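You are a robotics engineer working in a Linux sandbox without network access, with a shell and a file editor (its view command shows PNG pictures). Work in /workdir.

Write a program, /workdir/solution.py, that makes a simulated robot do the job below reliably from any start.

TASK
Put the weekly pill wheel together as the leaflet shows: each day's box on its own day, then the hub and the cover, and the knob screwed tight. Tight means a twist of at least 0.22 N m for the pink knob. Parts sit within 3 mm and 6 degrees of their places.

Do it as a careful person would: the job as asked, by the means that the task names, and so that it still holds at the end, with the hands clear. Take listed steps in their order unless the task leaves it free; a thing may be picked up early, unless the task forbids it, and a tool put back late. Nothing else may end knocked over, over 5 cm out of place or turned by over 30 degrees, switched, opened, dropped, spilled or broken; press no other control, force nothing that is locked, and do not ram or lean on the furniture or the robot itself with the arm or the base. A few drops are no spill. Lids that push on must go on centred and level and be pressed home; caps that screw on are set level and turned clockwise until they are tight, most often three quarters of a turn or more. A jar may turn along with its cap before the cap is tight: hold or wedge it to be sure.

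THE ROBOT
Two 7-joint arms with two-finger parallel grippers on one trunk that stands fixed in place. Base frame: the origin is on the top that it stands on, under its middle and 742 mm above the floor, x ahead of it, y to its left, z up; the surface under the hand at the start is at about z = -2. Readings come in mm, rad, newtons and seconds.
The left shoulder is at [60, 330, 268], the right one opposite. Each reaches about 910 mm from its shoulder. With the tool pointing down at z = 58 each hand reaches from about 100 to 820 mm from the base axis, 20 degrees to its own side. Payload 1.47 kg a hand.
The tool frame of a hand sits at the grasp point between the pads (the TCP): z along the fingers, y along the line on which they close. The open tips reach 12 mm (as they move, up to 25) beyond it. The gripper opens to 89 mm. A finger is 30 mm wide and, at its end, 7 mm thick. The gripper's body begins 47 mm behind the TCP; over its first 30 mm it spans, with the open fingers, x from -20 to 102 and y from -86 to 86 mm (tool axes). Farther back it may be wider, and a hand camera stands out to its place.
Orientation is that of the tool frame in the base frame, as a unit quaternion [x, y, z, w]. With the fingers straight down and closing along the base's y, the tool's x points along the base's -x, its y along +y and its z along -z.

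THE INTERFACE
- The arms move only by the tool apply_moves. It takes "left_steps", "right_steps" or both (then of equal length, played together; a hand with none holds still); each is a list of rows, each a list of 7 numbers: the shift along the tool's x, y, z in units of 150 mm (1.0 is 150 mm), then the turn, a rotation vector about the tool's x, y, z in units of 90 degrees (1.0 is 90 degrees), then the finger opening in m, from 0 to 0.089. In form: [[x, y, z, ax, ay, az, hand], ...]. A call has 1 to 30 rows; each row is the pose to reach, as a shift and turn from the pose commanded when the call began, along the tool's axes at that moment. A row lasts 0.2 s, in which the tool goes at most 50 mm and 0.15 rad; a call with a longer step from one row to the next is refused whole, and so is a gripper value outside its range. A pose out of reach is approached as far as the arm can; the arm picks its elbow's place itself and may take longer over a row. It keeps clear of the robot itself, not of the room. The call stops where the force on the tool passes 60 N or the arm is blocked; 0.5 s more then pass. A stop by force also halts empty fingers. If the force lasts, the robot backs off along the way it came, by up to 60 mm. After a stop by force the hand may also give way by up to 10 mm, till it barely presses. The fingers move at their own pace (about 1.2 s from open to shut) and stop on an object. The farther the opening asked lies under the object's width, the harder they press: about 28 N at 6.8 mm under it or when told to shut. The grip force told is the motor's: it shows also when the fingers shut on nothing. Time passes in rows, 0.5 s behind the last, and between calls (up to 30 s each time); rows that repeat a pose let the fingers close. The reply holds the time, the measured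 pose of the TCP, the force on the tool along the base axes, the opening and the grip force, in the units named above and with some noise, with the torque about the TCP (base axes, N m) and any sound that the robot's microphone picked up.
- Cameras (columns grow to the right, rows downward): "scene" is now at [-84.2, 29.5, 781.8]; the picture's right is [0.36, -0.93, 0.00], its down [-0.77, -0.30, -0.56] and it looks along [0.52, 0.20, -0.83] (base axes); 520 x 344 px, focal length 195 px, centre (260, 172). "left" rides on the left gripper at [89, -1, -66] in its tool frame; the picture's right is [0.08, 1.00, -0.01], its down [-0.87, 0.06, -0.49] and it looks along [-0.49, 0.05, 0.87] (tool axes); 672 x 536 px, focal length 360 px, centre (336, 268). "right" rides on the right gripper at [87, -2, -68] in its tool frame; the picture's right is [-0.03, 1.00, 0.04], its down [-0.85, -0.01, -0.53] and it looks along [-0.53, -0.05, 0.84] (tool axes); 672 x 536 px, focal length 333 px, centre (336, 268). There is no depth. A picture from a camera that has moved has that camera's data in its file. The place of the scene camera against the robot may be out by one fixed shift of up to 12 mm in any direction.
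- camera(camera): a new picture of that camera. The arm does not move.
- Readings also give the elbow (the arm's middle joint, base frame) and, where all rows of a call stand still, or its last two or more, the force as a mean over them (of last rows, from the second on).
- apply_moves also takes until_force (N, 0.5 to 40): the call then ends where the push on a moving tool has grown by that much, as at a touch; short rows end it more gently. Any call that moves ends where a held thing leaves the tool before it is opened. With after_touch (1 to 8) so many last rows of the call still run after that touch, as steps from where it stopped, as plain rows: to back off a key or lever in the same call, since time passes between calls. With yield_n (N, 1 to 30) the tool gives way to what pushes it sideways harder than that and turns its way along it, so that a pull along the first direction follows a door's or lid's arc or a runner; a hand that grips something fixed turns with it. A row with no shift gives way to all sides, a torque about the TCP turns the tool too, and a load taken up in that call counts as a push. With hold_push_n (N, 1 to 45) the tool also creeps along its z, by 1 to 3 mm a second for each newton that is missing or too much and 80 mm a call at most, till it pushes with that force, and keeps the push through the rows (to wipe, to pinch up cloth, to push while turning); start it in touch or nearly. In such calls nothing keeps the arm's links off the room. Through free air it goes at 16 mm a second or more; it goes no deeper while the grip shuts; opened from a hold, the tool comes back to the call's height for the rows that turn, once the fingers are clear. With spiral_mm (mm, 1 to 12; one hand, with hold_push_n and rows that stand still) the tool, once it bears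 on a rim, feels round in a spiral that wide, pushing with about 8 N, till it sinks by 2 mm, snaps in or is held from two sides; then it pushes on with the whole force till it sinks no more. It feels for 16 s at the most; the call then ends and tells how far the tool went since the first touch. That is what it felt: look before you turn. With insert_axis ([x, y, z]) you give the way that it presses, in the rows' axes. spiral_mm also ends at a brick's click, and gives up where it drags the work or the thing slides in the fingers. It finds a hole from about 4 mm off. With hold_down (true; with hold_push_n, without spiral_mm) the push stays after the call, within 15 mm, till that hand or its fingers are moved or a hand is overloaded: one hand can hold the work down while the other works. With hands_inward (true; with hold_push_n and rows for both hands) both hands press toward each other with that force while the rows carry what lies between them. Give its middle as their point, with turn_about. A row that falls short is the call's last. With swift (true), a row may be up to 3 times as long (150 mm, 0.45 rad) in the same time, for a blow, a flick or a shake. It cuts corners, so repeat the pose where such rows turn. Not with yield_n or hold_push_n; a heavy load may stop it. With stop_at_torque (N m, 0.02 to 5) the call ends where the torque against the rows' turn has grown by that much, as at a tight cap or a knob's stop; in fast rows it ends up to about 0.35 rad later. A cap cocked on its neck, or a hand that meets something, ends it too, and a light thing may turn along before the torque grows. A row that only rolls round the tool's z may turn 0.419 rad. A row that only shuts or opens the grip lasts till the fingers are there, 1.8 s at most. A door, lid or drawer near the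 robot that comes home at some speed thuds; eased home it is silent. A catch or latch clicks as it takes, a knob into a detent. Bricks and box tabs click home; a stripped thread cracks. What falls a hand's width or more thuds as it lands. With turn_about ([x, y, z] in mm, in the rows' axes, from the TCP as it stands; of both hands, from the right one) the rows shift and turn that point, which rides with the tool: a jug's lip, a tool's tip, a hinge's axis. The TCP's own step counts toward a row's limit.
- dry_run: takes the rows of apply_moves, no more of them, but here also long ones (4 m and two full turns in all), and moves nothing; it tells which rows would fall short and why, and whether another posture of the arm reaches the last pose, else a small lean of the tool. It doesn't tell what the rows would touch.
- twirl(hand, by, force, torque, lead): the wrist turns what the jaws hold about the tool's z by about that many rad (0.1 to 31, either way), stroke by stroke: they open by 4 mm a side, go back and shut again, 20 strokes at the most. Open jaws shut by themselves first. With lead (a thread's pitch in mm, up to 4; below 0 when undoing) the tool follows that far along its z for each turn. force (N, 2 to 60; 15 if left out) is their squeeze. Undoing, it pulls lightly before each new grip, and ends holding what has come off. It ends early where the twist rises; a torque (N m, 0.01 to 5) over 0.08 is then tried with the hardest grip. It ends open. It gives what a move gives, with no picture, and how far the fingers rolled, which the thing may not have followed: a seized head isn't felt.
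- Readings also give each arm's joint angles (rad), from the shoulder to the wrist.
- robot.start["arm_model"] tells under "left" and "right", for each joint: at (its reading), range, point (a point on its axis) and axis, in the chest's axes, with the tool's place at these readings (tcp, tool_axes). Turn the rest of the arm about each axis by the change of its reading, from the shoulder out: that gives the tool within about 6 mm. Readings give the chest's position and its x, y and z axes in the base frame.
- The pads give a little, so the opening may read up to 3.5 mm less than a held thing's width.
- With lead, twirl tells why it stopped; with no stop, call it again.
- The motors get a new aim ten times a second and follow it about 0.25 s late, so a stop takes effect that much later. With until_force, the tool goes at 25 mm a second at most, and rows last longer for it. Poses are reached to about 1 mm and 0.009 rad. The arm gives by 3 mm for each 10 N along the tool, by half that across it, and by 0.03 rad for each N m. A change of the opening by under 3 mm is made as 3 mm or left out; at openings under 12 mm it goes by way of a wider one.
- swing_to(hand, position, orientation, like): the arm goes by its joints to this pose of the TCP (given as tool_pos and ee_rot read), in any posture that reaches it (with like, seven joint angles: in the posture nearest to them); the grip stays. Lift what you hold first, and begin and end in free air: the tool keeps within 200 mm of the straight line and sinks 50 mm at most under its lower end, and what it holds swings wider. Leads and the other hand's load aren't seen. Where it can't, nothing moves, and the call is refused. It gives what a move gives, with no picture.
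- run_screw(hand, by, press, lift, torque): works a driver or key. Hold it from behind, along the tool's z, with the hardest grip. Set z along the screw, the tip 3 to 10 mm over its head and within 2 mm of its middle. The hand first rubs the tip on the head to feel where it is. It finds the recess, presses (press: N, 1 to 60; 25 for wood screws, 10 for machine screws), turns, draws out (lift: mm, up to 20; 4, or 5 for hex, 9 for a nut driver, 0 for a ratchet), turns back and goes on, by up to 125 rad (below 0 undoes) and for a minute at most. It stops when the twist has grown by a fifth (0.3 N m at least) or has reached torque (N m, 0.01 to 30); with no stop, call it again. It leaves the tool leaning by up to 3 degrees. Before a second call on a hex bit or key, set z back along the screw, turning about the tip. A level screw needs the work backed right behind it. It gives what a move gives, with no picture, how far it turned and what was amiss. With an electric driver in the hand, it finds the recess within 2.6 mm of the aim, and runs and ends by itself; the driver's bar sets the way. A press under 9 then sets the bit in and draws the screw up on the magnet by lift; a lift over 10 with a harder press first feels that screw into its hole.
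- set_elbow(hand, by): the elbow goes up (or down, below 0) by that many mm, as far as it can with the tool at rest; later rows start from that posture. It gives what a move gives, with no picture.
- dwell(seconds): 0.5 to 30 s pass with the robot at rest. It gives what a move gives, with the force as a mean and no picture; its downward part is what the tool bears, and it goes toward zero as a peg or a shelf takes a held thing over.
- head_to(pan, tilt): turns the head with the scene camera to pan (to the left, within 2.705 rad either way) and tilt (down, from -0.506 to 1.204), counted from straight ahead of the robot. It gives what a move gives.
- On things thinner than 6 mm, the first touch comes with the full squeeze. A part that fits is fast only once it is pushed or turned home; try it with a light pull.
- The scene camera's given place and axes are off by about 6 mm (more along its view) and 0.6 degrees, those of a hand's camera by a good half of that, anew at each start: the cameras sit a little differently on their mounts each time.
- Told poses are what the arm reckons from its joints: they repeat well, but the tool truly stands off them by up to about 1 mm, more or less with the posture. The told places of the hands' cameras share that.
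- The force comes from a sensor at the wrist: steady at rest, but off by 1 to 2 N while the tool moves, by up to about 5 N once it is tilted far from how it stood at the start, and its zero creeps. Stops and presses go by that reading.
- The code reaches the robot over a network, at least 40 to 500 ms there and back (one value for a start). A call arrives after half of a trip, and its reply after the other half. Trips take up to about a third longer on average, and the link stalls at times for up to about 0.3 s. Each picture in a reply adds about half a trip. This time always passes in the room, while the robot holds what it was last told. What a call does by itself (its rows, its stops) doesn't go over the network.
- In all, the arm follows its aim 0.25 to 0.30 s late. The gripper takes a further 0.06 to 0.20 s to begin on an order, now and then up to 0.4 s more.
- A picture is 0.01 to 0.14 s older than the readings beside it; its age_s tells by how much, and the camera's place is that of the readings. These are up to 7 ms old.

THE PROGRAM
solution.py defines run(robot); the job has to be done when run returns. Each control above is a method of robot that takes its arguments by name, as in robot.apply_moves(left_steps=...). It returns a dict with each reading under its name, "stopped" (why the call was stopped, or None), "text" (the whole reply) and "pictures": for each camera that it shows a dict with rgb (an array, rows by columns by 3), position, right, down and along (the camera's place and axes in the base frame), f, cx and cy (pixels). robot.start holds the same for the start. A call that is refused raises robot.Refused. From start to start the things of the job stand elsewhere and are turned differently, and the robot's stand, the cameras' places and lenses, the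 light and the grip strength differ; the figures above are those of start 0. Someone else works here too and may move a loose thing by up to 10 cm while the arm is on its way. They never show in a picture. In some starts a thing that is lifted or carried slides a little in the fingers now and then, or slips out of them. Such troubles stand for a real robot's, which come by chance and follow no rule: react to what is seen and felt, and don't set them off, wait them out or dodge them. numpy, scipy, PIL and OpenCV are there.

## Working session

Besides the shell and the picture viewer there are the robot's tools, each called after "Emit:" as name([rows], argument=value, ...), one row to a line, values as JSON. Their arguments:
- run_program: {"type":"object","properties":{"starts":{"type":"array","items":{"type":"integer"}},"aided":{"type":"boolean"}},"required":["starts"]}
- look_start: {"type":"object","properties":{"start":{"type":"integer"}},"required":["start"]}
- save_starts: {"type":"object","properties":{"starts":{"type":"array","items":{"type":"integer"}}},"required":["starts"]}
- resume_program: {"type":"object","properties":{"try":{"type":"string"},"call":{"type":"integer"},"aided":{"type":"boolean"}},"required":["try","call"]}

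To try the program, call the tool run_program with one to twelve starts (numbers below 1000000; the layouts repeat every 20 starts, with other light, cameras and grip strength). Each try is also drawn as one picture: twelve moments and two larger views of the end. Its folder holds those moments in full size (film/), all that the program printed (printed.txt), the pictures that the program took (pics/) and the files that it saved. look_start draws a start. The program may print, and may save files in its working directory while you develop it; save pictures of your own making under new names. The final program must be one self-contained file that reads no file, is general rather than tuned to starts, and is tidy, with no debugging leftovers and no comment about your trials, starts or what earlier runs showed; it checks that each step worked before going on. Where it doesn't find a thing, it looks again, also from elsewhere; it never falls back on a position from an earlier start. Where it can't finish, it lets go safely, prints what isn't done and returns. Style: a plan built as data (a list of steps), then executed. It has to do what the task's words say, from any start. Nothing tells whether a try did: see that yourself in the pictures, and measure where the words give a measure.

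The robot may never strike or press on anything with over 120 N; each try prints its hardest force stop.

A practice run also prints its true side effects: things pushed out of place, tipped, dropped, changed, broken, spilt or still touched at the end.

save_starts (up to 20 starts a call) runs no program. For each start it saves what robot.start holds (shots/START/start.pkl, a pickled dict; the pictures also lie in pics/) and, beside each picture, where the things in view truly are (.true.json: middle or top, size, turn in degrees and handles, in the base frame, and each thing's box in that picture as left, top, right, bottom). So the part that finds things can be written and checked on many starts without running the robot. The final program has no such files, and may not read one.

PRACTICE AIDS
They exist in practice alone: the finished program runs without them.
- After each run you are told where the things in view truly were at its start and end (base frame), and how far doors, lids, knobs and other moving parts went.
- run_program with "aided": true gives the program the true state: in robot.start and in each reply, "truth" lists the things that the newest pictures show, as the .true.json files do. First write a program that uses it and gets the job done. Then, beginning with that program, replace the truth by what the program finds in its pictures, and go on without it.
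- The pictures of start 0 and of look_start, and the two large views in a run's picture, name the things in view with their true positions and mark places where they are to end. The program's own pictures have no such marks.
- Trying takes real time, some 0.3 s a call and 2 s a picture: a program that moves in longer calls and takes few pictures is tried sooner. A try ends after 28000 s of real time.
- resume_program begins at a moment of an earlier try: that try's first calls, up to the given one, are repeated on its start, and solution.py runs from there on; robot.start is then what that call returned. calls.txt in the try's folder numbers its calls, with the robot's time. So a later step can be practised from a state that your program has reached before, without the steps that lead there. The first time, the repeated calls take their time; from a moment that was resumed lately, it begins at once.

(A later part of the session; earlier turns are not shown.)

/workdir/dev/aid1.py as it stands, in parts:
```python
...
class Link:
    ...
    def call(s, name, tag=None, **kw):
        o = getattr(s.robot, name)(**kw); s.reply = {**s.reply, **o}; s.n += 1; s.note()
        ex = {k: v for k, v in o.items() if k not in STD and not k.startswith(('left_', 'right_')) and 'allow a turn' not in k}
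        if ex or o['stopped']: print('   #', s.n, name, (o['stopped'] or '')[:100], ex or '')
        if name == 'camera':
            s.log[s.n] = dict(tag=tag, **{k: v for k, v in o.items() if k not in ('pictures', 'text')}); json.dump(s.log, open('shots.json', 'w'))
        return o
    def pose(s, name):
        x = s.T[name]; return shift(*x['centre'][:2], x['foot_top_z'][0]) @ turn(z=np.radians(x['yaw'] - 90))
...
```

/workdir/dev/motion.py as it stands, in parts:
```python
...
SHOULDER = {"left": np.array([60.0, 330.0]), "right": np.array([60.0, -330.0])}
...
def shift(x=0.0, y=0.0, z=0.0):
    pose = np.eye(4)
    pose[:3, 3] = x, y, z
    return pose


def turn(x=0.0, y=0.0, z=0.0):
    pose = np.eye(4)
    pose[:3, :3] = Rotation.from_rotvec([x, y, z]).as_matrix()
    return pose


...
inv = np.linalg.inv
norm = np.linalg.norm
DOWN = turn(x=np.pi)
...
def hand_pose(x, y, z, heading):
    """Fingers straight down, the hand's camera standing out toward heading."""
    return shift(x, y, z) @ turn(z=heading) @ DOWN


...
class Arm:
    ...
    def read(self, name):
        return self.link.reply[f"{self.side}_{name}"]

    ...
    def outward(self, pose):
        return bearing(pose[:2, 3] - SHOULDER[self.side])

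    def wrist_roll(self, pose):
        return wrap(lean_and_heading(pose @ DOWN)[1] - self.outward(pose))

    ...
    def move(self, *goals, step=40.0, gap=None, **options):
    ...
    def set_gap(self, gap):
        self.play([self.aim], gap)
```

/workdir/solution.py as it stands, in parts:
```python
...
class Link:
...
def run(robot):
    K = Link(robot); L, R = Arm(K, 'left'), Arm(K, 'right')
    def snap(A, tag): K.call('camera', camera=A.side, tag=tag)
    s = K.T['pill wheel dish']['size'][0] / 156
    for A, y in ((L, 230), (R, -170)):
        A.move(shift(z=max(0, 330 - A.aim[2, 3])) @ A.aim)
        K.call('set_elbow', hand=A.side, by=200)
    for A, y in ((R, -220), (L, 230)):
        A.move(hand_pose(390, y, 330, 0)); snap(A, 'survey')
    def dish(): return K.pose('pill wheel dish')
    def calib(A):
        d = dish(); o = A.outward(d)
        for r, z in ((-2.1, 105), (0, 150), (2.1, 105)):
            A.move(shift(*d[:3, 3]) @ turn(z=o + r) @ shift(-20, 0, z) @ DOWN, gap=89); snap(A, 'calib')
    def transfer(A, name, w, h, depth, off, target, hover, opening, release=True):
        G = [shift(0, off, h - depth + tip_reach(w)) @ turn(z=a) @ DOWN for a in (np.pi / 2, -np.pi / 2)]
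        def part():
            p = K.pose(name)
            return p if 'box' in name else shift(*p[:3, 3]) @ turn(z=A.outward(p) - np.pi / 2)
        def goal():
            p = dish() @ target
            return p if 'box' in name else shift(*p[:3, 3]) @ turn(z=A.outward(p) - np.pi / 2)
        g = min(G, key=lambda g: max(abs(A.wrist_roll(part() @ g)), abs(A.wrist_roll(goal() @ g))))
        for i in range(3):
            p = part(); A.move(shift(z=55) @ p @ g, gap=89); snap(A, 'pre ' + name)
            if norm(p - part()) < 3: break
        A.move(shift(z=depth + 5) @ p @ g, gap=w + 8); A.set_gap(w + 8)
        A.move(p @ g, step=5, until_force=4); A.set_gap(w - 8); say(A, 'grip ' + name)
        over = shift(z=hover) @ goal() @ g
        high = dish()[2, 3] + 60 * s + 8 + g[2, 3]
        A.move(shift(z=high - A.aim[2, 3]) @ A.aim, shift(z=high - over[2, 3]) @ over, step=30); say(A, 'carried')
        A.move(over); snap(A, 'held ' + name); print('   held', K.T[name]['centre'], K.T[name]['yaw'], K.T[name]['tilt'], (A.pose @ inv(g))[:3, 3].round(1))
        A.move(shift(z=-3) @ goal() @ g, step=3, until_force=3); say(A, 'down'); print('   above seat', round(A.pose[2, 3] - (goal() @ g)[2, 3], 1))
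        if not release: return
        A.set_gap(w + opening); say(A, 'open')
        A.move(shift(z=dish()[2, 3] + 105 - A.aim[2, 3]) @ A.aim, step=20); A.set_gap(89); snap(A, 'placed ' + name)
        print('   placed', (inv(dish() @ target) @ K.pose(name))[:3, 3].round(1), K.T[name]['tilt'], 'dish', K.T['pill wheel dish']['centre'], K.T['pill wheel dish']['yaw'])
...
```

```bash
cd /workdir && cat $(ls -d runs/* | tail -1)/printed.txt | grep -v "force on the tool changed" | grep -v carried | head -46 | sed 's/, /,/g; s/elb.*//' | cut -c1-160
```

```text
   # 2 set_
   # 4 set_
23 grip green day box [308.8,307.9,30.6] F [-0.6,0.2,0.4] T [-0.03,-0.09,-0.01] gap 42.8 27.1 
   held [348.0,53.0,40.0] 72.0 0 [347.5  52.6  27. ]
28 down [348.1,52.7,31.3] F [-0.3,-0.5,0.6] T [0.05,-0.07,0.01] gap 42.8 27.1 
   above seat -1.0
29 open [348.0,52.7,31.3] F [-0.4,-0.5,0.3] T [0.09,-0.06,0.01] gap 46.8 0.0 
   placed [ 0.1  0.8 -0.6] 0 dish [303.0,67.0,20.0] -134.0
38 grip yellow day box [357.3,346.4,30.7] F [-0.1,-0.3,0.6] T [0.05,-0.02,0.0] gap 42.8 27.8 
   held [342.0,93.0,40.0] 123.0 0 [342.1  92.5  27.6]
42 down [339.8,96.6,31.8] F [-0.4,-0.5,1.0] T [0.09,-0.03,0.0] gap 42.8 27.5 
   above seat -0.5
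43 open [339.8,96.6,31.7] F [-0.1,0.0,0.4] T [0.0,-0.01,0.0] gap 46.8 0.1 
   placed [ 0.1 -0.9 -0.6] 0 dish [303.0,67.0,20.0] -134.0
52 grip orange day box [291.9,224.0,30.6] F [-0.4,-0.1,0.1] T [0.01,-0.03,-0.01] gap 42.8 27.5 
   held [312.0,113.0,40.0] 174.0 1 [307.5 113.5  27. ]
56 down [303.5,113.8,40.9] F [-1.0,0.1,1.5] T [0.03,-0.09,0.0] gap 42.8 27.3 
   above seat 8.6
57 open [303.2,114.8,40.7] F [-0.5,-0.2,0.2] T [0.04,-0.08,0.0] gap 46.8 0.0 
   placed [ 0.5 -3.5 -0.6] 11 dish [303.0,67.0,20.0] -134.0
66 grip red day box [460.2,230.7,30.6] F [-0.4,-0.1,-0.2] T [0.03,-0.05,0.0] gap 42.8 27.6 
   held [269.0,99.0,39.0] -134.0 1 [269.   99.3  26.4]
70 down [266.6,95.6,31.8] F [-0.7,-0.2,0.8] T [0.04,-0.07,0.01] gap 42.8 27.9 
   above seat -0.5
71 open [266.6,95.7,31.7] F [-0.6,-0.1,0.2] T [0.01,-0.09,0.0] gap 46.8 0.0 
   placed [-0.3  0.6 -0.6] 0 dish [303.0,67.0,20.0] -134.0
80 grip purple day box [355.7,405.7,31.4] F [-0.6,-0.3,0.7] T [0.03,-0.07,0.0] gap 42.8 27.0 
   held [257.0,61.0,40.0] -83.0 0 [256.7  61.1  28.2]
84 down [257.1,56.6,32.0] F [-0.4,-0.1,0.5] T [0.04,-0.04,-0.01] gap 42.8 27.5 
   above seat -0.3
85 open [257.0,56.6,31.9] F [-0.5,-0.1,0.0] T [0.01,-0.07,0.0] gap 46.8 0.0 
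   placed [ 0.3 -0.1 -0.6] 0 dish [303.0,67.0,20.0] -134.0
94 grip blue day box [395.6,280.1,30.9] F [-1.1,-0.5,0.7] T [0.08,-0.17,0.01] gap 42.8 27.3 
   held [279.0,27.0,39.0] -31.0 1 [279.   26.4  26.4]
99 down [283.0,24.2,32.1] F [-0.4,-0.4,0.7] T [0.08,-0.07,-0.01] gap 42.8 27.2 
   above seat -0.2
100 open [282.6,24.4,31.9] F [-0.7,-0.3,0.0] T [0.05,-0.1,-0.01] gap 46.8 0.0 
   placed [-0.4  0.1 -0.6] 0 dish [303.0,67.0,20.0] -134.0
110 grip teal day box [436.0,349.5,35.5] F [-0.7,-0.2,0.2] T [0.02,-0.1,0.0] gap 42.8 27.2 
   held [319.0,23.0,39.0] 20.0 0 [318.9  22.8  26.5]
114 down [319.2,23.1,45.1] F [-0.4,-0.1,0.5] T [0.03,-0.07,-0.01] gap 42.8 27.3 
   above seat 7.8
115 open [319.1,23.1,45.0] F [-0.6,-0.1,0.2] T [0.02,-0.08,0.0] gap 46.8 0.1 
   placed [ 0.1  0.7 -0.6] 0 dish [303.0,67.0,20.0] -134.0
   # 131 apply_moves  {'right hand out of reach,approached as far as the arm can': "row 2 (row 2: the arm would meet the robot's body; short by 8.0 mm and 0.0 r
132 grip gray hub [294.1,-309.2,50.4] F [0.2,-0.3,-0.1] T [0.04,0.03,-0.02] gap 16.4 0.0 
```

```bash
cd /workdir && sed -i "s/if ex or o\['stopped'\]: print/if (ex or o['stopped']) and name != 'set_elbow' and 'as much as was asked' not in (o['stopped'] or ''): print/" dev/aid1.py && cat dev/motion.py dev/aid1.py > solution.py; cat >> solution.py <<'E'
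def run(robot):
    K = Link(robot); L, R = Arm(K, 'left'), Arm(K, 'right')
    L.move(hand_pose(380, 330, 330, 2))
    b = np.radians(48)
    def P(d, z, phi, lean): return shift(60, -330, z) @ turn(z=b) @ shift(d) @ turn(y=np.radians(lean)) @ turn(z=np.radians(phi)) @ DOWN
    R.move(P(330, 200, 0, 0), gap=50)
    for lean, phis in ((0, (0, 50, 90, 150, -50, -90)), (10, (0, 90)), (20, (0, 30, -30)), (28, (0, 160))):
        for phi in phis:
            R.move(P(300, 110, phi, lean)); K.call('set_elbow', hand='right', by=300)
            out = []
            for d in range(280 - 3 * lean, 100, -15):
                ok = R.move(P(d, 32, phi, lean))
                e = np.array(R.read('elbow')[:2]) - SHOULDER['right']; side = e @ [-np.sin(b), np.cos(b)]
                out.append(f"{d}:{side:.0f}/{R.read('joint angles')[3]:.2f}" + ('' if ok else 'X'))
                if not ok or abs(side) > 150: break
            print(lean, phi, *out)
            R.move(P(280 - 3 * lean, 60, phi, lean))
E
```

```text
(no output)
```

Emit:
run_program(starts=[5], aided=true)

```text
start 5: the program ran to its end; ended at 210 s after 138 calls; force stops 0; side effects: none; picture: runs/011_start5/film.png
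truly, at the start (base frame, mm): pill wheel dish middle [312.0, 27.0, 27.0], turned -111.0 degrees; red day box middle [341.0, 293.0, 15.0], turned 171.0 degrees; orange day box middle [247.0, 308.0, 15.0], turned -88.0 degrees; yellow day box middle [343.0, 203.0, 15.0], turned 174.0 degrees; green day box middle [268.0, 212.0, 15.0], turned 116.0 degrees; teal day box middle [403.0, 188.0, 15.0], turned 120.0 degrees; blue day box middle [429.0, 286.0, 15.0], turned -15.0 degrees; purple day box middle [330.0, 395.0, 15.0], turned 180.0 degrees; gray hub middle [339.0, -352.0, 15.0], turned 117.0 degrees; clear cover middle [384.0, -259.0, 12.0], turned 89.0 degrees; pink knob middle [452.0, -357.0, 11.0], turned 179.0 degrees; pill wheel leaflet middle [612.0, 110.0, 130.0], turned -81.0 degrees; day box tray middle [339.0, 295.0, 3.0], turned -89.0 degrees; cover tray middle [388.0, -275.0, 2.0], turned -88.0 degrees
truly, at the end (base frame, mm): pill wheel dish middle [312.0, 27.0, 27.0], turned -111.0 degrees; red day box middle [341.0, 293.0, 15.0], turned 171.0 degrees; orange day box middle [247.0, 308.0, 15.0], turned -88.0 degrees; yellow day box middle [343.0, 203.0, 15.0], turned 174.0 degrees; green day box middle [268.0, 212.0, 15.0], turned 116.0 degrees; teal day box middle [403.0, 188.0, 15.0], turned 120.0 degrees; blue day box middle [429.0, 286.0, 15.0], turned -15.0 degrees; purple day box middle [330.0, 395.0, 15.0], turned 180.0 degrees; gray hub middle [339.0, -352.0, 15.0], turned 117.0 degrees; clear cover middle [384.0, -259.0, 12.0], turned 89.0 degrees; pink knob middle [452.0, -357.0, 11.0], turned 179.0 degrees; cover tray middle [388.0, -275.0, 2.0], turned -88.0 degrees; day box tray middle [339.0, 295.0, 3.0], turned -89.0 degrees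; blue pajama top middle [274.0, 567.0, 27.0], its own corners (two of the hem, then the upper outer ends) [[298.0, 579.0, 9.0], [274.0, 585.0, -2.0], [202.0, 645.0, -2.0], [315.0, 471.0, 13.0]], the middle of its top edge [226.0, 541.0, -1.0], 22% lying open; pill wheel leaflet middle [612.0, 110.0, 130.0], turned -81.0 degrees
0 0 280:11/2.92 265:14/2.97 250:16/3.02 235:18/3.07 220:19/3.12 205:-154/3.10
0 50 280:-30/2.92 265:-35/2.96 250:-39/3.01 235:-43/3.06 220:-47/3.11 205:-48/3.16 190:-161/3.15
0 90 280:-38/2.91 265:-44/2.96 250:-49/3.01 235:-54/3.06 220:-57/3.10 205:-60/3.15 190:-168/3.15
0 150 280:-34/2.91 265:-40/2.96 250:-46/3.01 235:-50/3.06 220:-53/3.11 205:-55/3.15 190:-163/3.15
0 -50 280:-12/2.92 265:-14/2.97 250:-17/3.02 235:-18/3.07 220:-19/3.12 205:-46/3.16 190:-187/3.13
0 -90 280:-26/2.92 265:-30/2.97 250:-34/3.01 235:-37/3.06 220:-40/3.11 205:-49/3.16 190:-192/3.13
10 0 250:-39/2.87 235:-47/2.92 220:-54/2.97 205:-60/3.01 190:-64/3.06 175:-73/3.10 160:-75/3.15 145:-170/3.16
10 90 250:-49/2.86 235:-60/2.91 220:-69/2.96 205:-75/3.00 190:-81/3.05 175:-85/3.10 160:-92/3.15 145:-168/3.16
20 0 220:-36/2.82 205:-46/2.87 190:-57/2.92 175:-68/2.96 160:-75/3.01 145:-81/3.06 130:-85/3.10 115:-89/3.15
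20 30 220:-42/2.81 205:-55/2.86 190:-65/2.92 175:-75/2.96 160:-81/3.00 145:-88/3.05 130:-97/3.10 115:-99/3.15
20 -30 220:-31/2.81 205:-42/2.87 190:-52/2.92 175:-59/2.97 160:-67/3.02 145:-72/3.06 130:-76/3.11 115:-82/3.16
28 0 196:-17/2.78 181:-34/2.83 166:-46/2.88 151:-57/2.93 136:-66/2.98 121:-75/3.02 106:-82/3.07
   # 137 apply_moves  {'right hand out of reach, approached as far as the arm can': "row 1 (row 1: the arm would meet the robot's body; short by 5.0 mm and 0.0 rad)"}
28 160 196:-37/2.78 181:-55/2.83 166:-70/2.88 151:-82/2.92 136:-92/2.97 121:-101/3.02 106:-106/3.05X
```

```bash
cd /workdir && cat dev/motion.py dev/aid1.py > solution.py; cat >> solution.py <<'E'
def run(robot):
    K = Link(robot); L, R = Arm(K, 'left'), Arm(K, 'right')
    L.move(hand_pose(380, 330, 330, 0))
    for A, b in ((R, 0.1), (L, -0.1)):
        def P(d, z, phi, lean=0): return shift(*SHOULDER[A.side], z) @ turn(z=b) @ shift(d) @ turn(y=np.radians(lean)) @ turn(z=np.radians(phi)) @ DOWN
        A.move(P(330, 200, 0, 0), gap=89)
        for phi, zs in ((0, (60, 90, 130)), (25, (90,)), (50, (90,)), (90, (90,)), (-25, (90,)), (-50, (90,))):
            for z in zs:
                A.move(P(300, z, phi)); K.call('set_elbow', hand=A.side, by=300)
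                out = []
                for d in range(270, 195, -10):
                    ok = A.move(P(d, z, phi))
                    e = np.array(A.read('elbow')[:2]) - SHOULDER[A.side]; side = e @ [-np.sin(b), np.cos(b)]
                    out.append(f"{d}:{side:.0f}" + ('' if ok else 'X'))
                    if not ok or abs(side) > 110: break
                print(A.side, phi, z, *out)
                A.move(P(300, z, phi))
E
```

```text
(no output)
```

Emit:
run_program(starts=[5], aided=true)

```text
start 5: the program ran to its end; ended at 233 s after 181 calls; force stops 0; side effects: none; picture: runs/012_start5/film.png
truly, at the start (base frame, mm): pill wheel dish middle [312.0, 27.0, 27.0], turned -111.0 degrees; red day box middle [341.0, 293.0, 15.0], turned 171.0 degrees; orange day box middle [247.0, 308.0, 15.0], turned -88.0 degrees; yellow day box middle [343.0, 203.0, 15.0], turned 174.0 degrees; green day box middle [268.0, 212.0, 15.0], turned 116.0 degrees; teal day box middle [403.0, 188.0, 15.0], turned 120.0 degrees; blue day box middle [429.0, 286.0, 15.0], turned -15.0 degrees; purple day box middle [330.0, 395.0, 15.0], turned 180.0 degrees; gray hub middle [339.0, -352.0, 15.0], turned 117.0 degrees; clear cover middle [384.0, -259.0, 12.0], turned 89.0 degrees; pink knob middle [452.0, -357.0, 11.0], turned 179.0 degrees; pill wheel leaflet middle [612.0, 110.0, 130.0], turned -81.0 degrees; day box tray middle [339.0, 295.0, 3.0], turned -89.0 degrees; cover tray middle [388.0, -275.0, 2.0], turned -88.0 degrees
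truly, at the end (base frame, mm): pill wheel dish middle [312.0, 27.0, 27.0], turned -111.0 degrees; red day box middle [341.0, 293.0, 15.0], turned 171.0 degrees; orange day box middle [247.0, 308.0, 15.0], turned -88.0 degrees; yellow day box middle [343.0, 203.0, 15.0], turned 174.0 degrees; green day box middle [268.0, 212.0, 15.0], turned 116.0 degrees; teal day box middle [403.0, 188.0, 15.0], turned 120.0 degrees; blue day box middle [429.0, 286.0, 15.0], turned -15.0 degrees; purple day box middle [330.0, 395.0, 15.0], turned 180.0 degrees; gray hub middle [339.0, -352.0, 15.0], turned 117.0 degrees; clear cover middle [384.0, -259.0, 12.0], turned 89.0 degrees; pink knob middle [452.0, -357.0, 11.0], turned 179.0 degrees; day box tray middle [339.0, 295.0, 3.0], turned -89.0 degrees; cover tray middle [388.0, -275.0, 2.0], turned -88.0 degrees; blue pajama top middle [274.0, 567.0, 27.0], its own corners (two of the hem, then the upper outer ends) [[298.0, 579.0, 9.0], [274.0, 585.0, -2.0], [202.0, 645.0, -2.0], [315.0, 471.0, 13.0]], the middle of its top edge [226.0, 541.0, -1.0], 22% lying open; pill wheel leaflet middle [612.0, 110.0, 130.0], turned -81.0 degrees
right 0 60 270:-14 260:-15 250:-17 240:-17 230:-17 220:-17 210:-19 200:-60
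right 0 90 270:-55 260:-57 250:-58 240:-62 230:-67 220:-68 210:-69 200:-70
right 0 130 270:-28 260:-28 250:-29 240:-30 230:-31 220:-32 210:-31 200:-32
right 25 90 270:-31 260:-33 250:-33 240:-35 230:-35 220:-37 210:-37 200:-37
right 50 90 270:-38 260:-41 250:-42 240:-44 230:-44 220:-46 210:-46 200:-48
right 90 90 270:-57 260:-60 250:-62 240:-64 230:-66 220:-67 210:-68 200:-70
right -25 90 270:-11 260:-16 250:-16 240:-16 230:-17 220:-17 210:-17 200:-17
right -50 90 270:-4 260:-4 250:-4 240:-4 230:-4 220:-5 210:-4 200:-4
left 0 60 270:39 260:41 250:44 240:46 230:47 220:49 210:49 200:56
left 0 90 270:51 260:54 250:57 240:58 230:59 220:60 210:66 200:66
left 0 130 270:13 260:13 250:14 240:15 230:14 220:15 210:15 200:15
left 25 90 270:-0 260:1 250:0 240:1 230:0 220:-0 210:0 200:0
left 50 90 270:-10 260:-11 250:-11 240:-11 230:-11 220:-11 210:-12 200:-13
left 90 90 270:-25 260:-26 250:-28 240:-25 230:-26 220:-26 210:-27 200:-28
left -25 90 270:16 260:17 250:17 240:18 230:18 220:19 210:19 200:19
left -50 90 270:24 260:26 250:26 240:28 230:28 220:29 210:29 200:34
```

```bash
cd /workdir && sed -n 117,131p runs/010_start16/calls.txt | tr '\n' ';'; ls runs/010_start16/film; cat dev/motion.py dev/aid1.py > solution.py; cat >> solution.py <<'E'
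def run(robot):
    K = Link(robot); L, R = Arm(K, 'left'), Arm(K, 'right')
    def say(t): print(t, R.read('tool_pos'), R.read('joint angles'), R.read('elbow'), L.read('elbow'))
    say('start')
    for A, y in ((L, 230), (R, -170)):
        A.move(shift(z=max(0, 330 - A.aim[2, 3])) @ A.aim)
        K.call('set_elbow', hand=A.side, by=200)
    say('elbow')
    for A, y in ((R, -220), (L, 230)):
        A.move(hand_pose(390, y, 330, 0))
    say('survey')
    R.move(hand_pose(380, -380, 300, 0)); say('park')
    L.move(hand_pose(350, 330, 250, 0))
    d = K.pose('pill wheel dish'); o = R.outward(d)
    for r, z in ((-2.1, 105), (0, 150), (2.1, 105)):
        R.move(shift(*d[:3, 3]) @ turn(z=o + r) @ shift(-20, 0, z) @ DOWN, gap=89); say('calib')
    R.move(hand_pose(294, -309, 90, 0.09)); say('hub')
    K.call('set_elbow', hand='right', by=300); say('elbow')
    K.call('set_elbow', hand='right', by=300); say('elbow')
E
```

```text
117 196.0 s apply_moves;118 196.1 s camera;119 198.8 s apply_moves;120 202.9 s apply_moves;121 203.0 s camera;122 207.8 s apply_moves;123 208.0 s camera;124 212.1 s apply_moves;125 212.2 s camera;126 217.2 s apply_moves;127 218.1 s apply_moves;128 218.2 s camera;129 220.8 s apply_moves;130 221.7 s apply_moves;131 222.9 s apply_moves;00_0s.png
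01_24s.png
02_46s.png
03_60s.png
04_81s.png
05_101s.png
06_124s.png
07_150s.png
08_179s.png
09_203s.png
10_242s.png
11_275s.png
```

Emit:
run_program(starts=[16], aided=true)

```text
start 16: the program ran to its end; ended at 39 s after 17 calls; force stops 0; side effects: none; picture: runs/013_start16/film.png
truly, at the start (base frame, mm): pill wheel dish middle [303.0, 67.0, 20.0], turned -134.0 degrees; red day box middle [464.0, 233.0, 8.0], turned -147.0 degrees; orange day box middle [292.0, 219.0, 8.0], turned 87.0 degrees; yellow day box middle [360.0, 342.0, 8.0], turned 122.0 degrees; green day box middle [309.0, 308.0, 8.0], turned -106.0 degrees; teal day box middle [435.0, 350.0, 8.0], turned 84.0 degrees; blue day box middle [360.0, 237.0, 8.0], turned -177.0 degrees; purple day box middle [357.0, 410.0, 8.0], turned -105.0 degrees; gray hub middle [294.0, -309.0, 9.0], turned 124.0 degrees; clear cover middle [337.0, -180.0, 6.0], turned 4.0 degrees; pink knob middle [389.0, -323.0, 5.0], turned 134.0 degrees; pill wheel leaflet middle [623.0, 58.0, 124.0], turned -87.0 degrees; cover tray middle [341.0, -209.0, -3.0], turned -86.0 degrees; day box tray middle [370.0, 328.0, -3.0], turned -89.0 degrees
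truly, at the end (base frame, mm): pill wheel dish middle [303.0, 67.0, 20.0], turned -134.0 degrees; red day box middle [464.0, 233.0, 8.0], turned -147.0 degrees; orange day box middle [292.0, 219.0, 8.0], turned 87.0 degrees; yellow day box middle [360.0, 342.0, 8.0], turned 122.0 degrees; green day box middle [309.0, 308.0, 8.0], turned -106.0 degrees; teal day box middle [435.0, 350.0, 8.0], turned 84.0 degrees; blue day box middle [360.0, 237.0, 8.0], turned -177.0 degrees; purple day box middle [357.0, 410.0, 8.0], turned -105.0 degrees; gray hub middle [294.0, -309.0, 9.0], turned 124.0 degrees; clear cover middle [337.0, -180.0, 6.0], turned 4.0 degrees; pink knob middle [389.0, -323.0, 5.0], turned 134.0 degrees; cover tray middle [341.0, -209.0, -3.0], turned -86.0 degrees; day box tray middle [370.0, 328.0, -3.0], turned -89.0 degrees; blue pajama top middle [324.0, 601.0, 21.0], its own corners (two of the hem, then the upper outer ends) [[348.0, 612.0, 4.0], [325.0, 620.0, -7.0], [258.0, 685.0, -7.0], [357.0, 503.0, 7.0]], the middle of its top edge [274.0, 580.0, -7.0], 22% lying open; pill wheel leaflet middle [623.0, 58.0, 124.0], turned -87.0 degrees
start [454.1, -88.3, 240.3] [0.452, -0.03, 0.098, 2.039, 0.003, 1.134, -2.594] [97.2, -306.0, 562.0] [7.9, 422.9, 546.1]
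elbow [454.0, -88.0, 330.1] [0.447, -0.056, 0.099, 1.812, 0.007, 1.389, -2.595] [90.0, -310.0, 564.0] [-5.8, 389.9, 551.8]
survey [389.8, -219.7, 330.3] [0.033, -0.459, 0.225, 2.173, 0.103, 1.417, 0.22] [-24.0, -320.9, 552.9] [-26.8, 319.0, 553.0]
park [380.2, -380.4, 299.8] [-0.086, -0.531, -0.056, 2.325, -0.028, 1.349, -0.129] [-43.1, -323.9, 547.1] [-26.8, 319.0, 553.0]
calib [293.1, 84.7, 95.9] [0.171, 0.34, 0.916, 2.18, -0.386, 0.791, 2.419] [178.9, -267.1, 534.1] [-74.0, 319.9, 532.9]
calib [293.0, 49.8, 142.1] [-0.428, 0.49, 1.538, 2.232, -0.602, 0.983, 0.445] [209.1, -340.0, 526.0] [-74.0, 319.9, 532.9]
calib [323.6, 65.8, 97.1] [-0.286, 0.96, 1.475, 2.107, -1.059, 1.203, -1.429] [308.0, -348.0, 431.9] [-74.0, 319.9, 532.9]
hub [294.0, -308.7, 90.0] [-2.185, 1.016, 2.108, 2.955, -0.948, 1.117, 0.693] [-38.0, -547.8, 445.0] [-74.0, 319.9, 532.9]
elbow [294.1, -308.9, 89.8] [-2.88, 0.642, 2.92, 3.025, -0.195, 0.756, 0.14] [-67.0, -375.8, 532.9] [-74.0, 319.9, 532.9]
elbow [294.2, -308.8, 90.0] [-2.878, 0.644, 2.916, 3.025, -0.197, 0.756, 0.141] [-67.3, -377.0, 532.8] [-74.0, 319.9, 532.9]
```

```bash
cd /workdir && cat >> dev/motion.py <<'E'

    def swing(self, goal):
        hand = 1 if self.side == "right" else -1
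        like = [hand * self.outward(goal), -0.1, 0, 2.4, 0, 1.0, -hand * self.wrist_roll(goal)]
        self.link.call("swing_to", hand=self.side, position=goal[:3, 3].tolist(),
                       orientation=Rotation.from_matrix(goal[:3, :3]).as_quat().tolist(), like=[float(q) for q in like])
        self.aim = self.pose
E
python3 - <<'E'
s=open('dev/aided_v1.py').read()
run=s[s.index('def run(robot)'):]
run=run.replace("        K.call('set_elbow', hand=A.side, by=200)\n","").replace("A.move(hand_pose(390, y, 330, 0))","swing(A, hand_pose(390, y, 330, 0))")
run=run.replace("    s = K.T[","""    def swing(A, goal):
        t = K.reply['t']; A.swing(goal); print('swing', round(K.reply['t'] - t, 1), (A.pose - goal)[:3, 3].round(1), A.read('joint angles'))
    s = K.T[""")
run=run.replace("A.move(shift(*d[:3, 3]) @ turn(z=o + r) @ shift(-20, 0, z) @ DOWN, gap=89)","swing(A, shift(*d[:3, 3]) @ turn(z=o + r) @ shift(-30, 0, z) @ DOWN)").replace("((-2.1, 105), (0, 150), (2.1, 105))","((-2.1, 130), (0, 170), (2.1, 130))")
run=run.replace("        for i in range(3):\n","        swing(A, shift(z=100) @ part() @ g)\n        for i in range(3):\n").replace("shift(z=55) @ p @ g","shift(z=45) @ p @ g")
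run=run.replace("        A.move(shift(z=-3) @ goal()","""        e = (K.pose(name) - A.pose @ inv(g))[:3, 3]
        if norm(e) > 1.5: print('SLID', e); g = inv(shift(*e) @ A.pose @ inv(g)) @ A.pose; A.move(shift(z=hover) @ goal() @ g)
        A.move(shift(z=-3) @ goal()""").replace("+ 105 - A.aim","+ 135 - A.aim")
open('solution.py','w').write(open('dev/motion.py').read()+open('dev/aid1.py').read()+run)
open('dev/aided_run.py','w').write(run)
E
```

```text
(no output)
```

Emit:
run_program(starts=[36], aided=true)

```text
start 36: the program ran to its end; ended at 274 s after 177 calls; force stops 0; side effects: pw knob is still touched; picture: runs/014_start36/film.png
truly, at the start (base frame, mm): pill wheel dish middle [303.0, 67.0, 20.0], turned -134.0 degrees; red day box middle [464.0, 233.0, 8.0], turned -147.0 degrees; orange day box middle [291.0, 219.0, 8.0], turned 87.0 degrees; yellow day box middle [360.0, 342.0, 8.0], turned 122.0 degrees; green day box middle [309.0, 308.0, 8.0], turned -106.0 degrees; teal day box middle [434.0, 350.0, 8.0], turned 84.0 degrees; blue day box middle [360.0, 237.0, 8.0], turned -176.0 degrees; purple day box middle [357.0, 410.0, 8.0], turned -105.0 degrees; gray hub middle [294.0, -309.0, 9.0], turned 124.0 degrees; clear cover middle [337.0, -180.0, 6.0], turned 4.0 degrees; pink knob middle [389.0, -323.0, 5.0], turned 134.0 degrees; pill wheel leaflet middle [623.0, 59.0, 124.0], turned -87.0 degrees; cover tray middle [341.0, -209.0, -3.0], turned -86.0 degrees; day box tray middle [370.0, 328.0, -3.0], turned -89.0 degrees; blue pajama top middle [324.0, 601.0, 21.0], its own corners (two of the hem, then the upper outer ends) [[348.0, 612.0, 4.0], [325.0, 620.0, -7.0], [258.0, 685.0, -7.0], [357.0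, 503.0, 7.0]], the middle of its top edge [274.0, 580.0, -7.0], 22% lying open
truly, at the end (base frame, mm): pill wheel dish middle [304.0, 68.0, 20.0], turned -134.0 degrees; red day box middle [269.0, 101.0, 9.0], turned -134.0 degrees; orange day box middle [308.0, 116.0, 9.0], turned 174.0 degrees; yellow day box middle [343.0, 93.0, 9.0], turned 122.0 degrees; green day box middle [347.0, 53.0, 9.0], turned 71.0 degrees; teal day box middle [320.0, 24.0, 9.0], turned 20.0 degrees; blue day box middle [278.0, 28.0, 9.0], turned -31.0 degrees; purple day box middle [256.0, 61.0, 9.0], turned -83.0 degrees; gray hub middle [303.0, 69.0, 9.0], turned 170.0 degrees; clear cover middle [304.0, 68.0, 27.0], turned 38.0 degrees; pink knob middle [304.0, 68.0, 55.0], turned -169.0 degrees; day box tray middle [370.0, 328.0, -3.0], turned -89.0 degrees; cover tray middle [341.0, -206.0, -3.0], turned -86.0 degrees; pill wheel leaflet middle [623.0, 59.0, 124.0], turned -87.0 degrees; blue pajama top middle [324.0, 601.0, 21.0], its own corners (two of the hem, then the upper outer ends) [[348.0, 612.0, 4.0], [325.0, 620.0, -7.0], [258.0, 685.0, -7.0], [357.0, 503.0, 7.0]], the middle of its top edge [274.0, 580.0, -7.0], 22% lying open
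, 0.4, -0.1] T [-0.06, 0.09, 0.01] gap 42.8 27.2 elb [ 92. 290. 561.]
   held [320.0, 24.0, 39.0] 21.0 0 [319.9  23.6  26.3]
123 down [320.7, 22.7, 45.6] F [0.3, 0.1, 0.5] T [0.0, 0.08, 0.02] gap 42.8 27.7 elb [138. 277. 551.]
   above seat 8.3
124 open [320.7, 22.7, 45.4] F [0.4, 0.2, -0.1] T [-0.03, 0.07, 0.02] gap 46.8 0.1 elb [138. 277. 551.]
   placed [ 0.7 -0.6 -0.6] 0 dish [304.0, 67.0, 20.0] -134.0
swing 3.5 [-0.3  0.5  0.2] [1.04, 0.175, 0.035, 2.152, -0.012, 0.813, 2.159]
swing 3.6 [ 0.4 -0.  -0.6] [0.892, -0.028, 0.126, 2.276, 0.007, 0.892, -0.003]
swing 3.5 [-0.4 -0.2  0.2] [0.883, 0.176, 0.084, 2.15, -0.014, 0.815, -2.147]
swing 3.7 [ 0.3  0.3 -0.1] [0.087, -0.778, 0.0, 2.948, 0.003, 0.969, -0.002]
141 grip gray hub [293.9, -309.1, 38.3] F [-1.2, 0.9, 0.9] T [-0.12, -0.17, 0.02] gap 23.9 27.5 elb [   0. -335.  560.]
142 carried [303.2, 67.8, 97.1] F [-0.7, 0.4, 0.3] T [-0.04, -0.1, 0.0] gap 23.9 27.3 elb [ 135. -253.  546.]
   held [304.0, 67.0, 65.0] 170.0 0 [304.   66.9  52.7]
145 down [304.5, 66.8, 38.7] F [-0.4, 0.4, 1.2] T [-0.03, -0.05, 0.01] gap 23.9 27.1 elb [ 164. -231.  529.]
   above seat 0.1
146 open [303.4, 66.9, 38.7] F [-0.7, 0.6, 0.1] T [-0.09, -0.1, 0.01] gap 26.0 0.0 elb [ 164. -231.  529.]
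   placed [-0.7  0.7 -0.6] 0 dish [304.0, 67.0, 20.0] -134.0
swing 1.9 [-0.2 -0.3  0.4] [0.497, -0.389, -0.002, 2.723, -0.002, 0.808, 0.0]
156 grip clear cover [337.1, -179.7, 31.2] F [-0.7, 0.6, 0.8] T [-0.05, -0.17, 0.01] gap 35.1 27.9 elb [  90. -314.  564.]
157 carried [304.1, 67.1, 90.7] F [-0.2, -0.2, 0.2] T [0.01, -0.05, 0.01] gap 34.9 26.6 elb [ 129. -247.  546.]
   held [304.0, 67.0, 61.0] 39.0 0 [304.3  67.3  50.5]
160 down [304.4, 67.8, 59.9] F [-0.7, 0.1, 0.6] T [-0.03, -0.09, 0.01] gap 34.9 26.5 elb [ 143. -234.  537.]
   above seat 7.3
161 open [304.2, 67.3, 59.9] F [-0.7, 0.6, 0.2] T [-0.08, -0.1, 0.01] gap 44.0 0.0 elb [ 143. -233.  537.]
   placed [ 0.  -0.  -4.1] 5 dish [304.0, 67.0, 20.0] -134.0
swing 2.0 [-1.1 -0.7 -0.6] [0.021, -0.323, -0.003, 2.693, 0.003, 0.77, -0.002]
171 grip pink knob [389.9, -323.4, 26.7] F [-1.1, 0.2, 3.8] T [-0.1, -0.08, 0.0] gap 29.5 26.8 elb [ 112. -329.  561.]
172 carried [302.8, 67.6, 84.3] F [-1.0, 0.4, 0.0] T [-0.07, -0.14, 0.0] gap 29.5 27.3 elb [ 143. -250.  543.]
   held [302.0, 66.0, 59.0] -169.0 0 [302.8  67.2  51.8]
SLID [-0.79773605 -1.24253516 -1.76713303]
176 down [304.0, 68.9, 76.1] F [-0.1, 0.0, 0.7] T [0.02, -0.12, 0.01] gap 29.5 26.6 elb [ 148. -247.  540.]
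   above seat 7.4
```

```bash
cd /workdir && cat $(ls -d runs/* | tail -1)/printed.txt | grep -E "swing|SLID|#|placed" | head -26 | sed 's/, /,/g; s/elb.*//' | cut -c1-200
```

```text
swing 4.2 [ 0.2 -0.1 -0.2] [0.288,-0.442,0.028,2.173,0.009,1.412,0.316]
swing 4.4 [-0.3  0.1 -0.8] [0.286,-0.456,0.007,2.187,0.0,1.412,0.293]
swing 3.5 [-0.3 -0.3 -0.2] [0.887,-0.155,-0.133,2.543,-0.028,0.75,-2.149]
swing 3.6 [-0.4  0.5 -0.2] [0.798,-0.401,0.026,2.635,0.014,0.906,-0.014]
swing 3.5 [ 0.1  0.1 -0.4] [0.599,-0.159,0.297,2.539,0.068,0.754,2.119]
swing 2.3 [-0.5  0.1 -0.3] [0.072,-0.679,0.017,2.92,0.016,0.901,1.367]
   placed [ 0.1  0.8 -0.6] 0 dish [303.0,67.0,20.0] -134.0
swing 1.8 [-0.7  0.3 -0.3] [0.222,-0.473,-0.29,2.773,-0.171,0.831,-0.935]
SLID [ 1.41007897 -2.52292668 -0.73610842]
   placed [ 0.7 -0.1 -0.6] 0 dish [303.0,67.0,20.0] -134.0
swing 2.3 [-0.4  0.5  0.3] [0.44,-0.654,-0.014,2.904,-0.005,0.894,-1.19]
   placed [ 0.3 -1.5 -0.6] 0 dish [303.0,67.0,20.0] -134.0
swing 2.5 [-0.1 -0.2  0. ] [0.19,-0.049,0.056,2.398,-0.002,0.791,0.82]
   placed [ 1.1  0.6 -0.6] 0 dish [304.0,66.0,20.0] -134.0
swing 5.2 [ 0.2  0.  -0.3] [-0.105,-0.429,-0.15,2.754,-0.091,0.81,-2.009]
SLID [-2.73585481e-03  4.53828270e+00 -7.49253404e-01]
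   placed [ 1.  -3.2 -0.6] 11 dish [304.0,67.0,20.0] -134.0
swing 2.2 [0.4 0.8 0.6] [0.03,-0.419,0.284,2.733,0.155,0.82,0.257]
SLID [-4.13223206  3.13665624 -0.43405871]
   placed [ 0.1 -0.7 -0.6] 0 dish [304.0,67.0,20.0] -134.0
swing 5.9 [ 0.7 -0.2  0.3] [-0.208,-0.182,0.154,2.522,0.044,0.799,1.377]
   placed [ 0.7 -0.6 -0.6] 0 dish [304.0,67.0,20.0] -134.0
swing 3.5 [-0.3  0.5  0.2] [1.04,0.175,0.035,2.152,-0.012,0.813,2.159]
swing 3.6 [ 0.4 -0.  -0.6] [0.892,-0.028,0.126,2.276,0.007,0.892,-0.003]
swing 3.5 [-0.4 -0.2  0.2] [0.883,0.176,0.084,2.15,-0.014,0.815,-2.147]
swing 3.7 [ 0.3  0.3 -0.1] [0.087,-0.778,0.0,2.948,0.003,0.969,-0.002]
```

```bash
cd /workdir/runs/014_start36 && python3 -c "
import json
S=json.load(open('shots.json'))
for n,o in S.items():
    T={x['name']:x for x in o['truth']}
    if int(n)>85: print(n,o['tag'],[(k[:6],T[k]['centre'],T[k]['tilt']) for k in ('purple day box','clear cover') if k in T])
" | sed 's/\.0//g' | cut -c1-110; grep -A7 "grip purple" printed.txt | cut -c1-100; ls pics | grep png | tr '\n' ' '
```

```text
89 held purple day box [('purple', [258, 64, 39], 1), ('clear ', [337, -180, 6], 0)]
95 placed purple day box [('purple', [256, 64, 14], 11), ('clear ', [337, -180, 6], 0)]
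98 pre blue day box [('purple', [256, 64, 14], 11), ('clear ', [337, -180, 6], 0)]
106 held blue day box [('purple', [256, 64, 14], 11), ('clear ', [337, -180, 6], 0)]
112 placed blue day box [('purple', [256, 64, 14], 11), ('clear ', [337, -180, 6], 0)]
115 pre teal day box [('purple', [256, 64, 14], 11), ('clear ', [337, -180, 6], 0)]
122 held teal day box [('purple', [256, 64, 14], 11), ('clear ', [337, -180, 6], 0)]
127 placed teal day box [('purple', [256, 64, 14], 11), ('clear ', [337, -180, 6], 0)]
130 calib [('purple', [256, 64, 14], 11), ('clear ', [337, -180, 6], 0)]
132 calib [('purple', [256, 64, 14], 11), ('clear ', [337, -180, 6], 0)]
134 calib [('purple', [256, 64, 14], 11), ('clear ', [337, -180, 6], 0)]
137 pre gray hub [('purple', [256, 64, 14], 11), ('clear ', [337, -180, 6], 0)]
144 held gray hub [('purple', [256, 64, 14], 11), ('clear ', [337, -180, 6], 0)]
149 placed gray hub [('purple', [256, 64, 14], 10), ('clear ', [337, -180, 6], 0)]
152 pre clear cover [('purple', [256, 64, 14], 10), ('clear ', [337, -180, 6], 0)]
159 held clear cover [('purple', [256, 64, 14], 10), ('clear ', [304, 67, 61], 0)]
164 placed clear cover [('purple', [256, 63, 14], 10), ('clear ', [304, 67, 32], 5)]
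167 pre pink knob [('purple', [256, 63, 14], 10), ('clear ', [304, 67, 32], 5)]
174 held pink knob [('purple', [256, 63, 14], 10), ('clear ', [304, 67, 32], 5)]
177 knob on [('purple', [256, 61, 9], 0), ('clear ', [304, 68, 27], 0)]
86 grip purple day box [355.4, 405.3, 30.6] F [0.1, 0.2, 0.3] T [-0.04, 0.0, 0.02] gap 42.8 27.0 elb
87 carried [258.4, 55.1, 91.3] F [0.1, 0.2, -0.3] T [-0.03, 0.02, 0.01] gap 42.8 27.3 elb [ 21. 308.
   held [258.0, 64.0, 39.0] -83.0 1 [258.   59.5  26.7]
SLID [-2.73585481e-03  4.53828270e+00 -7.49253404e-01]
91 down [258.6, 50.5, 41.0] F [0.3, 0.4, 0.9] T [0.0, 0.06, 0.01] gap 42.8 27.4 elb [ 84. 288. 562.]
   above seat 7.9
92 open [258.6, 50.5, 40.9] F [0.2, 0.3, -0.2] T [-0.05, 0.03, 0.01] gap 46.8 0.0 elb [ 84. 288. 562
   placed [ 1.  -3.2 -0.6] 11 dish [304.0, 67.0, 20.0] -134.0
000_left.png 000_right.png 000_scene.png 005_right.png 007_left.png 011_left.png 014_left.png 016_left.png 020_left.png 030_left.png 036_left.png 040_left.png 042_left.png 045_left.png 053_left.png 060_left.png 064_left.png 073_left.png 079_left.png 083_left.png 092_left.png 098_left.png 102_left.png 110_left.png 117_left.png 121_left.png 130_left.png 137_left.png 141_left.png 149_left.png 154_left.png 158_right.png 160_right.png 163_right.png 166_right.png 174_right.png 179_right.png 183_right.png 190_right.png 196_right.png 199_right.png 207_right.png 210_right.png 
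```

```bash
cd /workdir && cat dev/motion.py dev/aid1.py > solution.py; cat >> solution.py <<'E'
def run(robot):
    K = Link(robot); L, R = Arm(K, 'left'), Arm(K, 'right')
    R.asked_gap = 21
    def st(tag):
        print(tag, K.reply['t'], R.read('tool_pos'), round(np.degrees(R.wrist_roll(R.pose))), 'F', R.read('wrist_force'), 'Tz', R.read('torque')[2], [(K.T[n]['centre'], K.T[n]['yaw']) for n in ('pink knob', 'pill wheel dish')], K.T['clear cover']['yaw'])
    def roll(a, step=.2, **kw):
        n = int(abs(a) / step) + 1
        K.call('apply_moves', right_steps=[[0, 0, 0, 0, 0, a * (i + 1) / n / (np.pi / 2), R.asked_gap / 1000] for i in range(n)], **kw); R.aim = R.pose
        return K.reply['stopped']
    st('start')
    for j in range(5):
        stop = None
        while R.wrist_roll(R.pose) > -1.9 and not stop:
            stop = roll(1.2, hold_push_n=4, stop_at_torque=.15); st('turn')
        if stop: break
        R.set_gap(40); roll(-2.4, .4); roll(-2.4, .4); R.set_gap(21); st('regrip')
    K.call('camera', camera='right')
E
```

```text
(no output)
```

Emit:
resume_program(try="014_start36", call=176, aided=true)

```text
start 36: the program ran to its end; ended at 343 s after 39 calls; force stops 0; side effects: pw knob is still touched; picture: runs/015_start36/film.png
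truly, at the start (base frame, mm): pill wheel dish middle [303.0, 67.0, 20.0], turned -134.0 degrees; red day box middle [464.0, 233.0, 8.0], turned -147.0 degrees; orange day box middle [291.0, 219.0, 8.0], turned 87.0 degrees; yellow day box middle [360.0, 342.0, 8.0], turned 122.0 degrees; green day box middle [309.0, 308.0, 8.0], turned -106.0 degrees; teal day box middle [434.0, 350.0, 8.0], turned 84.0 degrees; blue day box middle [360.0, 237.0, 8.0], turned -176.0 degrees; purple day box middle [357.0, 410.0, 8.0], turned -105.0 degrees; gray hub middle [294.0, -309.0, 9.0], turned 124.0 degrees; clear cover middle [337.0, -180.0, 6.0], turned 4.0 degrees; pink knob middle [389.0, -323.0, 5.0], turned 134.0 degrees; pill wheel leaflet middle [623.0, 59.0, 124.0], turned -87.0 degrees; cover tray middle [341.0, -209.0, -3.0], turned -86.0 degrees; day box tray middle [370.0, 328.0, -3.0], turned -89.0 degrees; blue pajama top middle [324.0, 601.0, 21.0], its own corners (two of the hem, then the upper outer ends) [[348.0, 612.0, 4.0], [325.0, 620.0, -7.0], [258.0, 685.0, -7.0], [357.0, 503.0, 7.0]], the middle of its top edge [274.0, 580.0, -7.0], 22% lying open
truly, at the end (base frame, mm): pill wheel dish middle [304.0, 68.0, 20.0], turned -146.0 degrees; red day box middle [276.0, 107.0, 9.0], turned -145.0 degrees; orange day box middle [317.0, 114.0, 9.0], turned 163.0 degrees; yellow day box middle [348.0, 85.0, 9.0], turned 111.0 degrees; green day box middle [344.0, 45.0, 9.0], turned 60.0 degrees; teal day box middle [311.0, 22.0, 9.0], turned 9.0 degrees; blue day box middle [271.0, 34.0, 9.0], turned -43.0 degrees; purple day box middle [256.0, 71.0, 9.0], turned -94.0 degrees; gray hub middle [304.0, 68.0, 9.0], turned 159.0 degrees; clear cover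 middle [304.0, 68.0, 27.0], turned 27.0 degrees; pink knob middle [304.0, 68.0, 51.0], turned 32.0 degrees; day box tray middle [370.0, 328.0, -3.0], turned -89.0 degrees; cover tray middle [341.0, -206.0, -3.0], turned -86.0 degrees; pill wheel leaflet middle [623.0, 59.0, 124.0], turned -87.0 degrees; blue pajama top middle [324.0, 601.0, 21.0], its own corners (two of the hem, then the upper outer ends) [[348.0, 612.0, 4.0], [325.0, 620.0, -7.0], [258.0, 685.0, -7.0], [357.0, 503.0, 7.0]], the middle of its top edge [274.0, 580.0, -7.0], 22% lying open
54.0], -16.0), ([304.0, 70.0, 20.0], -137.0)] 35.0
turn 288.4 [304.4, 68.1, 74.2] 0 F [0.1, 0.7, 3.2] Tz 0.02 [([305.0, 69.0, 54.0], -85.0), ([305.0, 69.0, 20.0], -139.0)] 34.0
turn 290.3 [304.1, 68.2, 74.0] -69 F [-0.4, 1.4, 3.0] Tz 0.01 [([305.0, 68.0, 53.0], -153.0), ([305.0, 68.0, 20.0], -139.0)] 33.0
turn 292.2 [304.8, 68.6, 73.7] -138 F [-0.8, 1.3, 4.4] Tz 0.02 [([305.0, 68.0, 53.0], 138.0), ([305.0, 68.0, 20.0], -139.0)] 33.0
regrip 299.1 [303.9, 68.3, 71.8] 137 F [-0.3, 0.1, 0.6] Tz 0.01 [([304.0, 69.0, 53.0], 138.0), ([304.0, 69.0, 20.0], -139.0)] 33.0
turn 301.0 [304.7, 68.0, 71.5] 69 F [0.4, 1.0, 2.6] Tz 0.01 [([305.0, 68.0, 53.0], 69.0), ([305.0, 68.0, 20.0], -141.0)] 32.0
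turn 302.9 [304.6, 67.8, 71.3] 0 F [0.1, 0.2, 3.1] Tz 0.02 [([304.0, 68.0, 53.0], 1.0), ([304.0, 68.0, 20.0], -141.0)] 32.0
turn 304.8 [304.4, 67.6, 71.1] -69 F [-0.1, 0.3, 3.7] Tz 0.03 [([304.0, 68.0, 53.0], -68.0), ([304.0, 68.0, 20.0], -142.0)] 31.0
turn 306.8 [303.7, 68.0, 70.9] -138 F [-0.1, 0.1, 3.4] Tz 0.02 [([304.0, 69.0, 52.0], -137.0), ([304.0, 69.0, 20.0], -142.0)] 31.0
regrip 313.5 [303.9, 68.6, 69.2] 137 F [-0.3, 0.4, 0.8] Tz 0.01 [([304.0, 69.0, 52.0], -137.0), ([304.0, 69.0, 20.0], -142.0)] 31.0
turn 315.4 [304.3, 68.7, 69.3] 69 F [-1.1, -0.3, 3.2] Tz 0.04 [([304.0, 69.0, 52.0], 154.0), ([304.0, 69.0, 20.0], -143.0)] 29.0
turn 317.4 [304.5, 68.2, 69.1] 0 F [-1.0, 0.3, 3.3] Tz 0.02 [([305.0, 68.0, 52.0], 85.0), ([305.0, 68.0, 20.0], -144.0)] 29.0
turn 319.3 [304.4, 68.3, 68.9] -69 F [-0.7, -0.2, 3.1] Tz 0.03 [([305.0, 68.0, 52.0], 16.0), ([305.0, 68.0, 20.0], -144.0)] 29.0
turn 321.2 [304.4, 68.4, 68.5] -138 F [0.9, -0.3, 2.8] Tz 0.0 [([305.0, 68.0, 52.0], -53.0), ([305.0, 68.0, 20.0], -144.0)] 29.0
regrip 328.3 [304.1, 68.0, 67.2] 138 F [-0.4, 0.2, -0.2] Tz 0.01 [([305.0, 68.0, 52.0], -53.0), ([305.0, 68.0, 20.0], -144.0)] 29.0
turn 330.2 [304.8, 68.9, 67.0] 69 F [-1.1, 0.8, 4.6] Tz 0.03 [([305.0, 69.0, 51.0], -121.0), ([305.0, 69.0, 20.0], -145.0)] 28.0
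turn 332.2 [304.8, 68.5, 66.8] 0 F [0.6, -0.5, 5.0] Tz 0.03 [([305.0, 68.0, 51.0], 170.0), ([305.0, 68.0, 20.0], -145.0)] 28.0
turn 334.1 [304.8, 68.4, 66.6] -69 F [-0.6, -1.3, 5.5] Tz 0.03 [([304.0, 69.0, 51.0], 101.0), ([304.0, 69.0, 20.0], -145.0)] 27.0
turn 336.0 [304.3, 68.2, 66.4] -138 F [-0.7, -0.7, 5.8] Tz 0.03 [([304.0, 69.0, 51.0], 32.0), ([304.0, 69.0, 20.0], -146.0)] 27.0
regrip 343.1 [304.0, 67.8, 64.7] 138 F [-0.2, 0.1, 0.2] Tz 0.0 [([304.0, 68.0, 51.0], 32.0), ([304.0, 68.0, 20.0], -146.0)] 27.0
```

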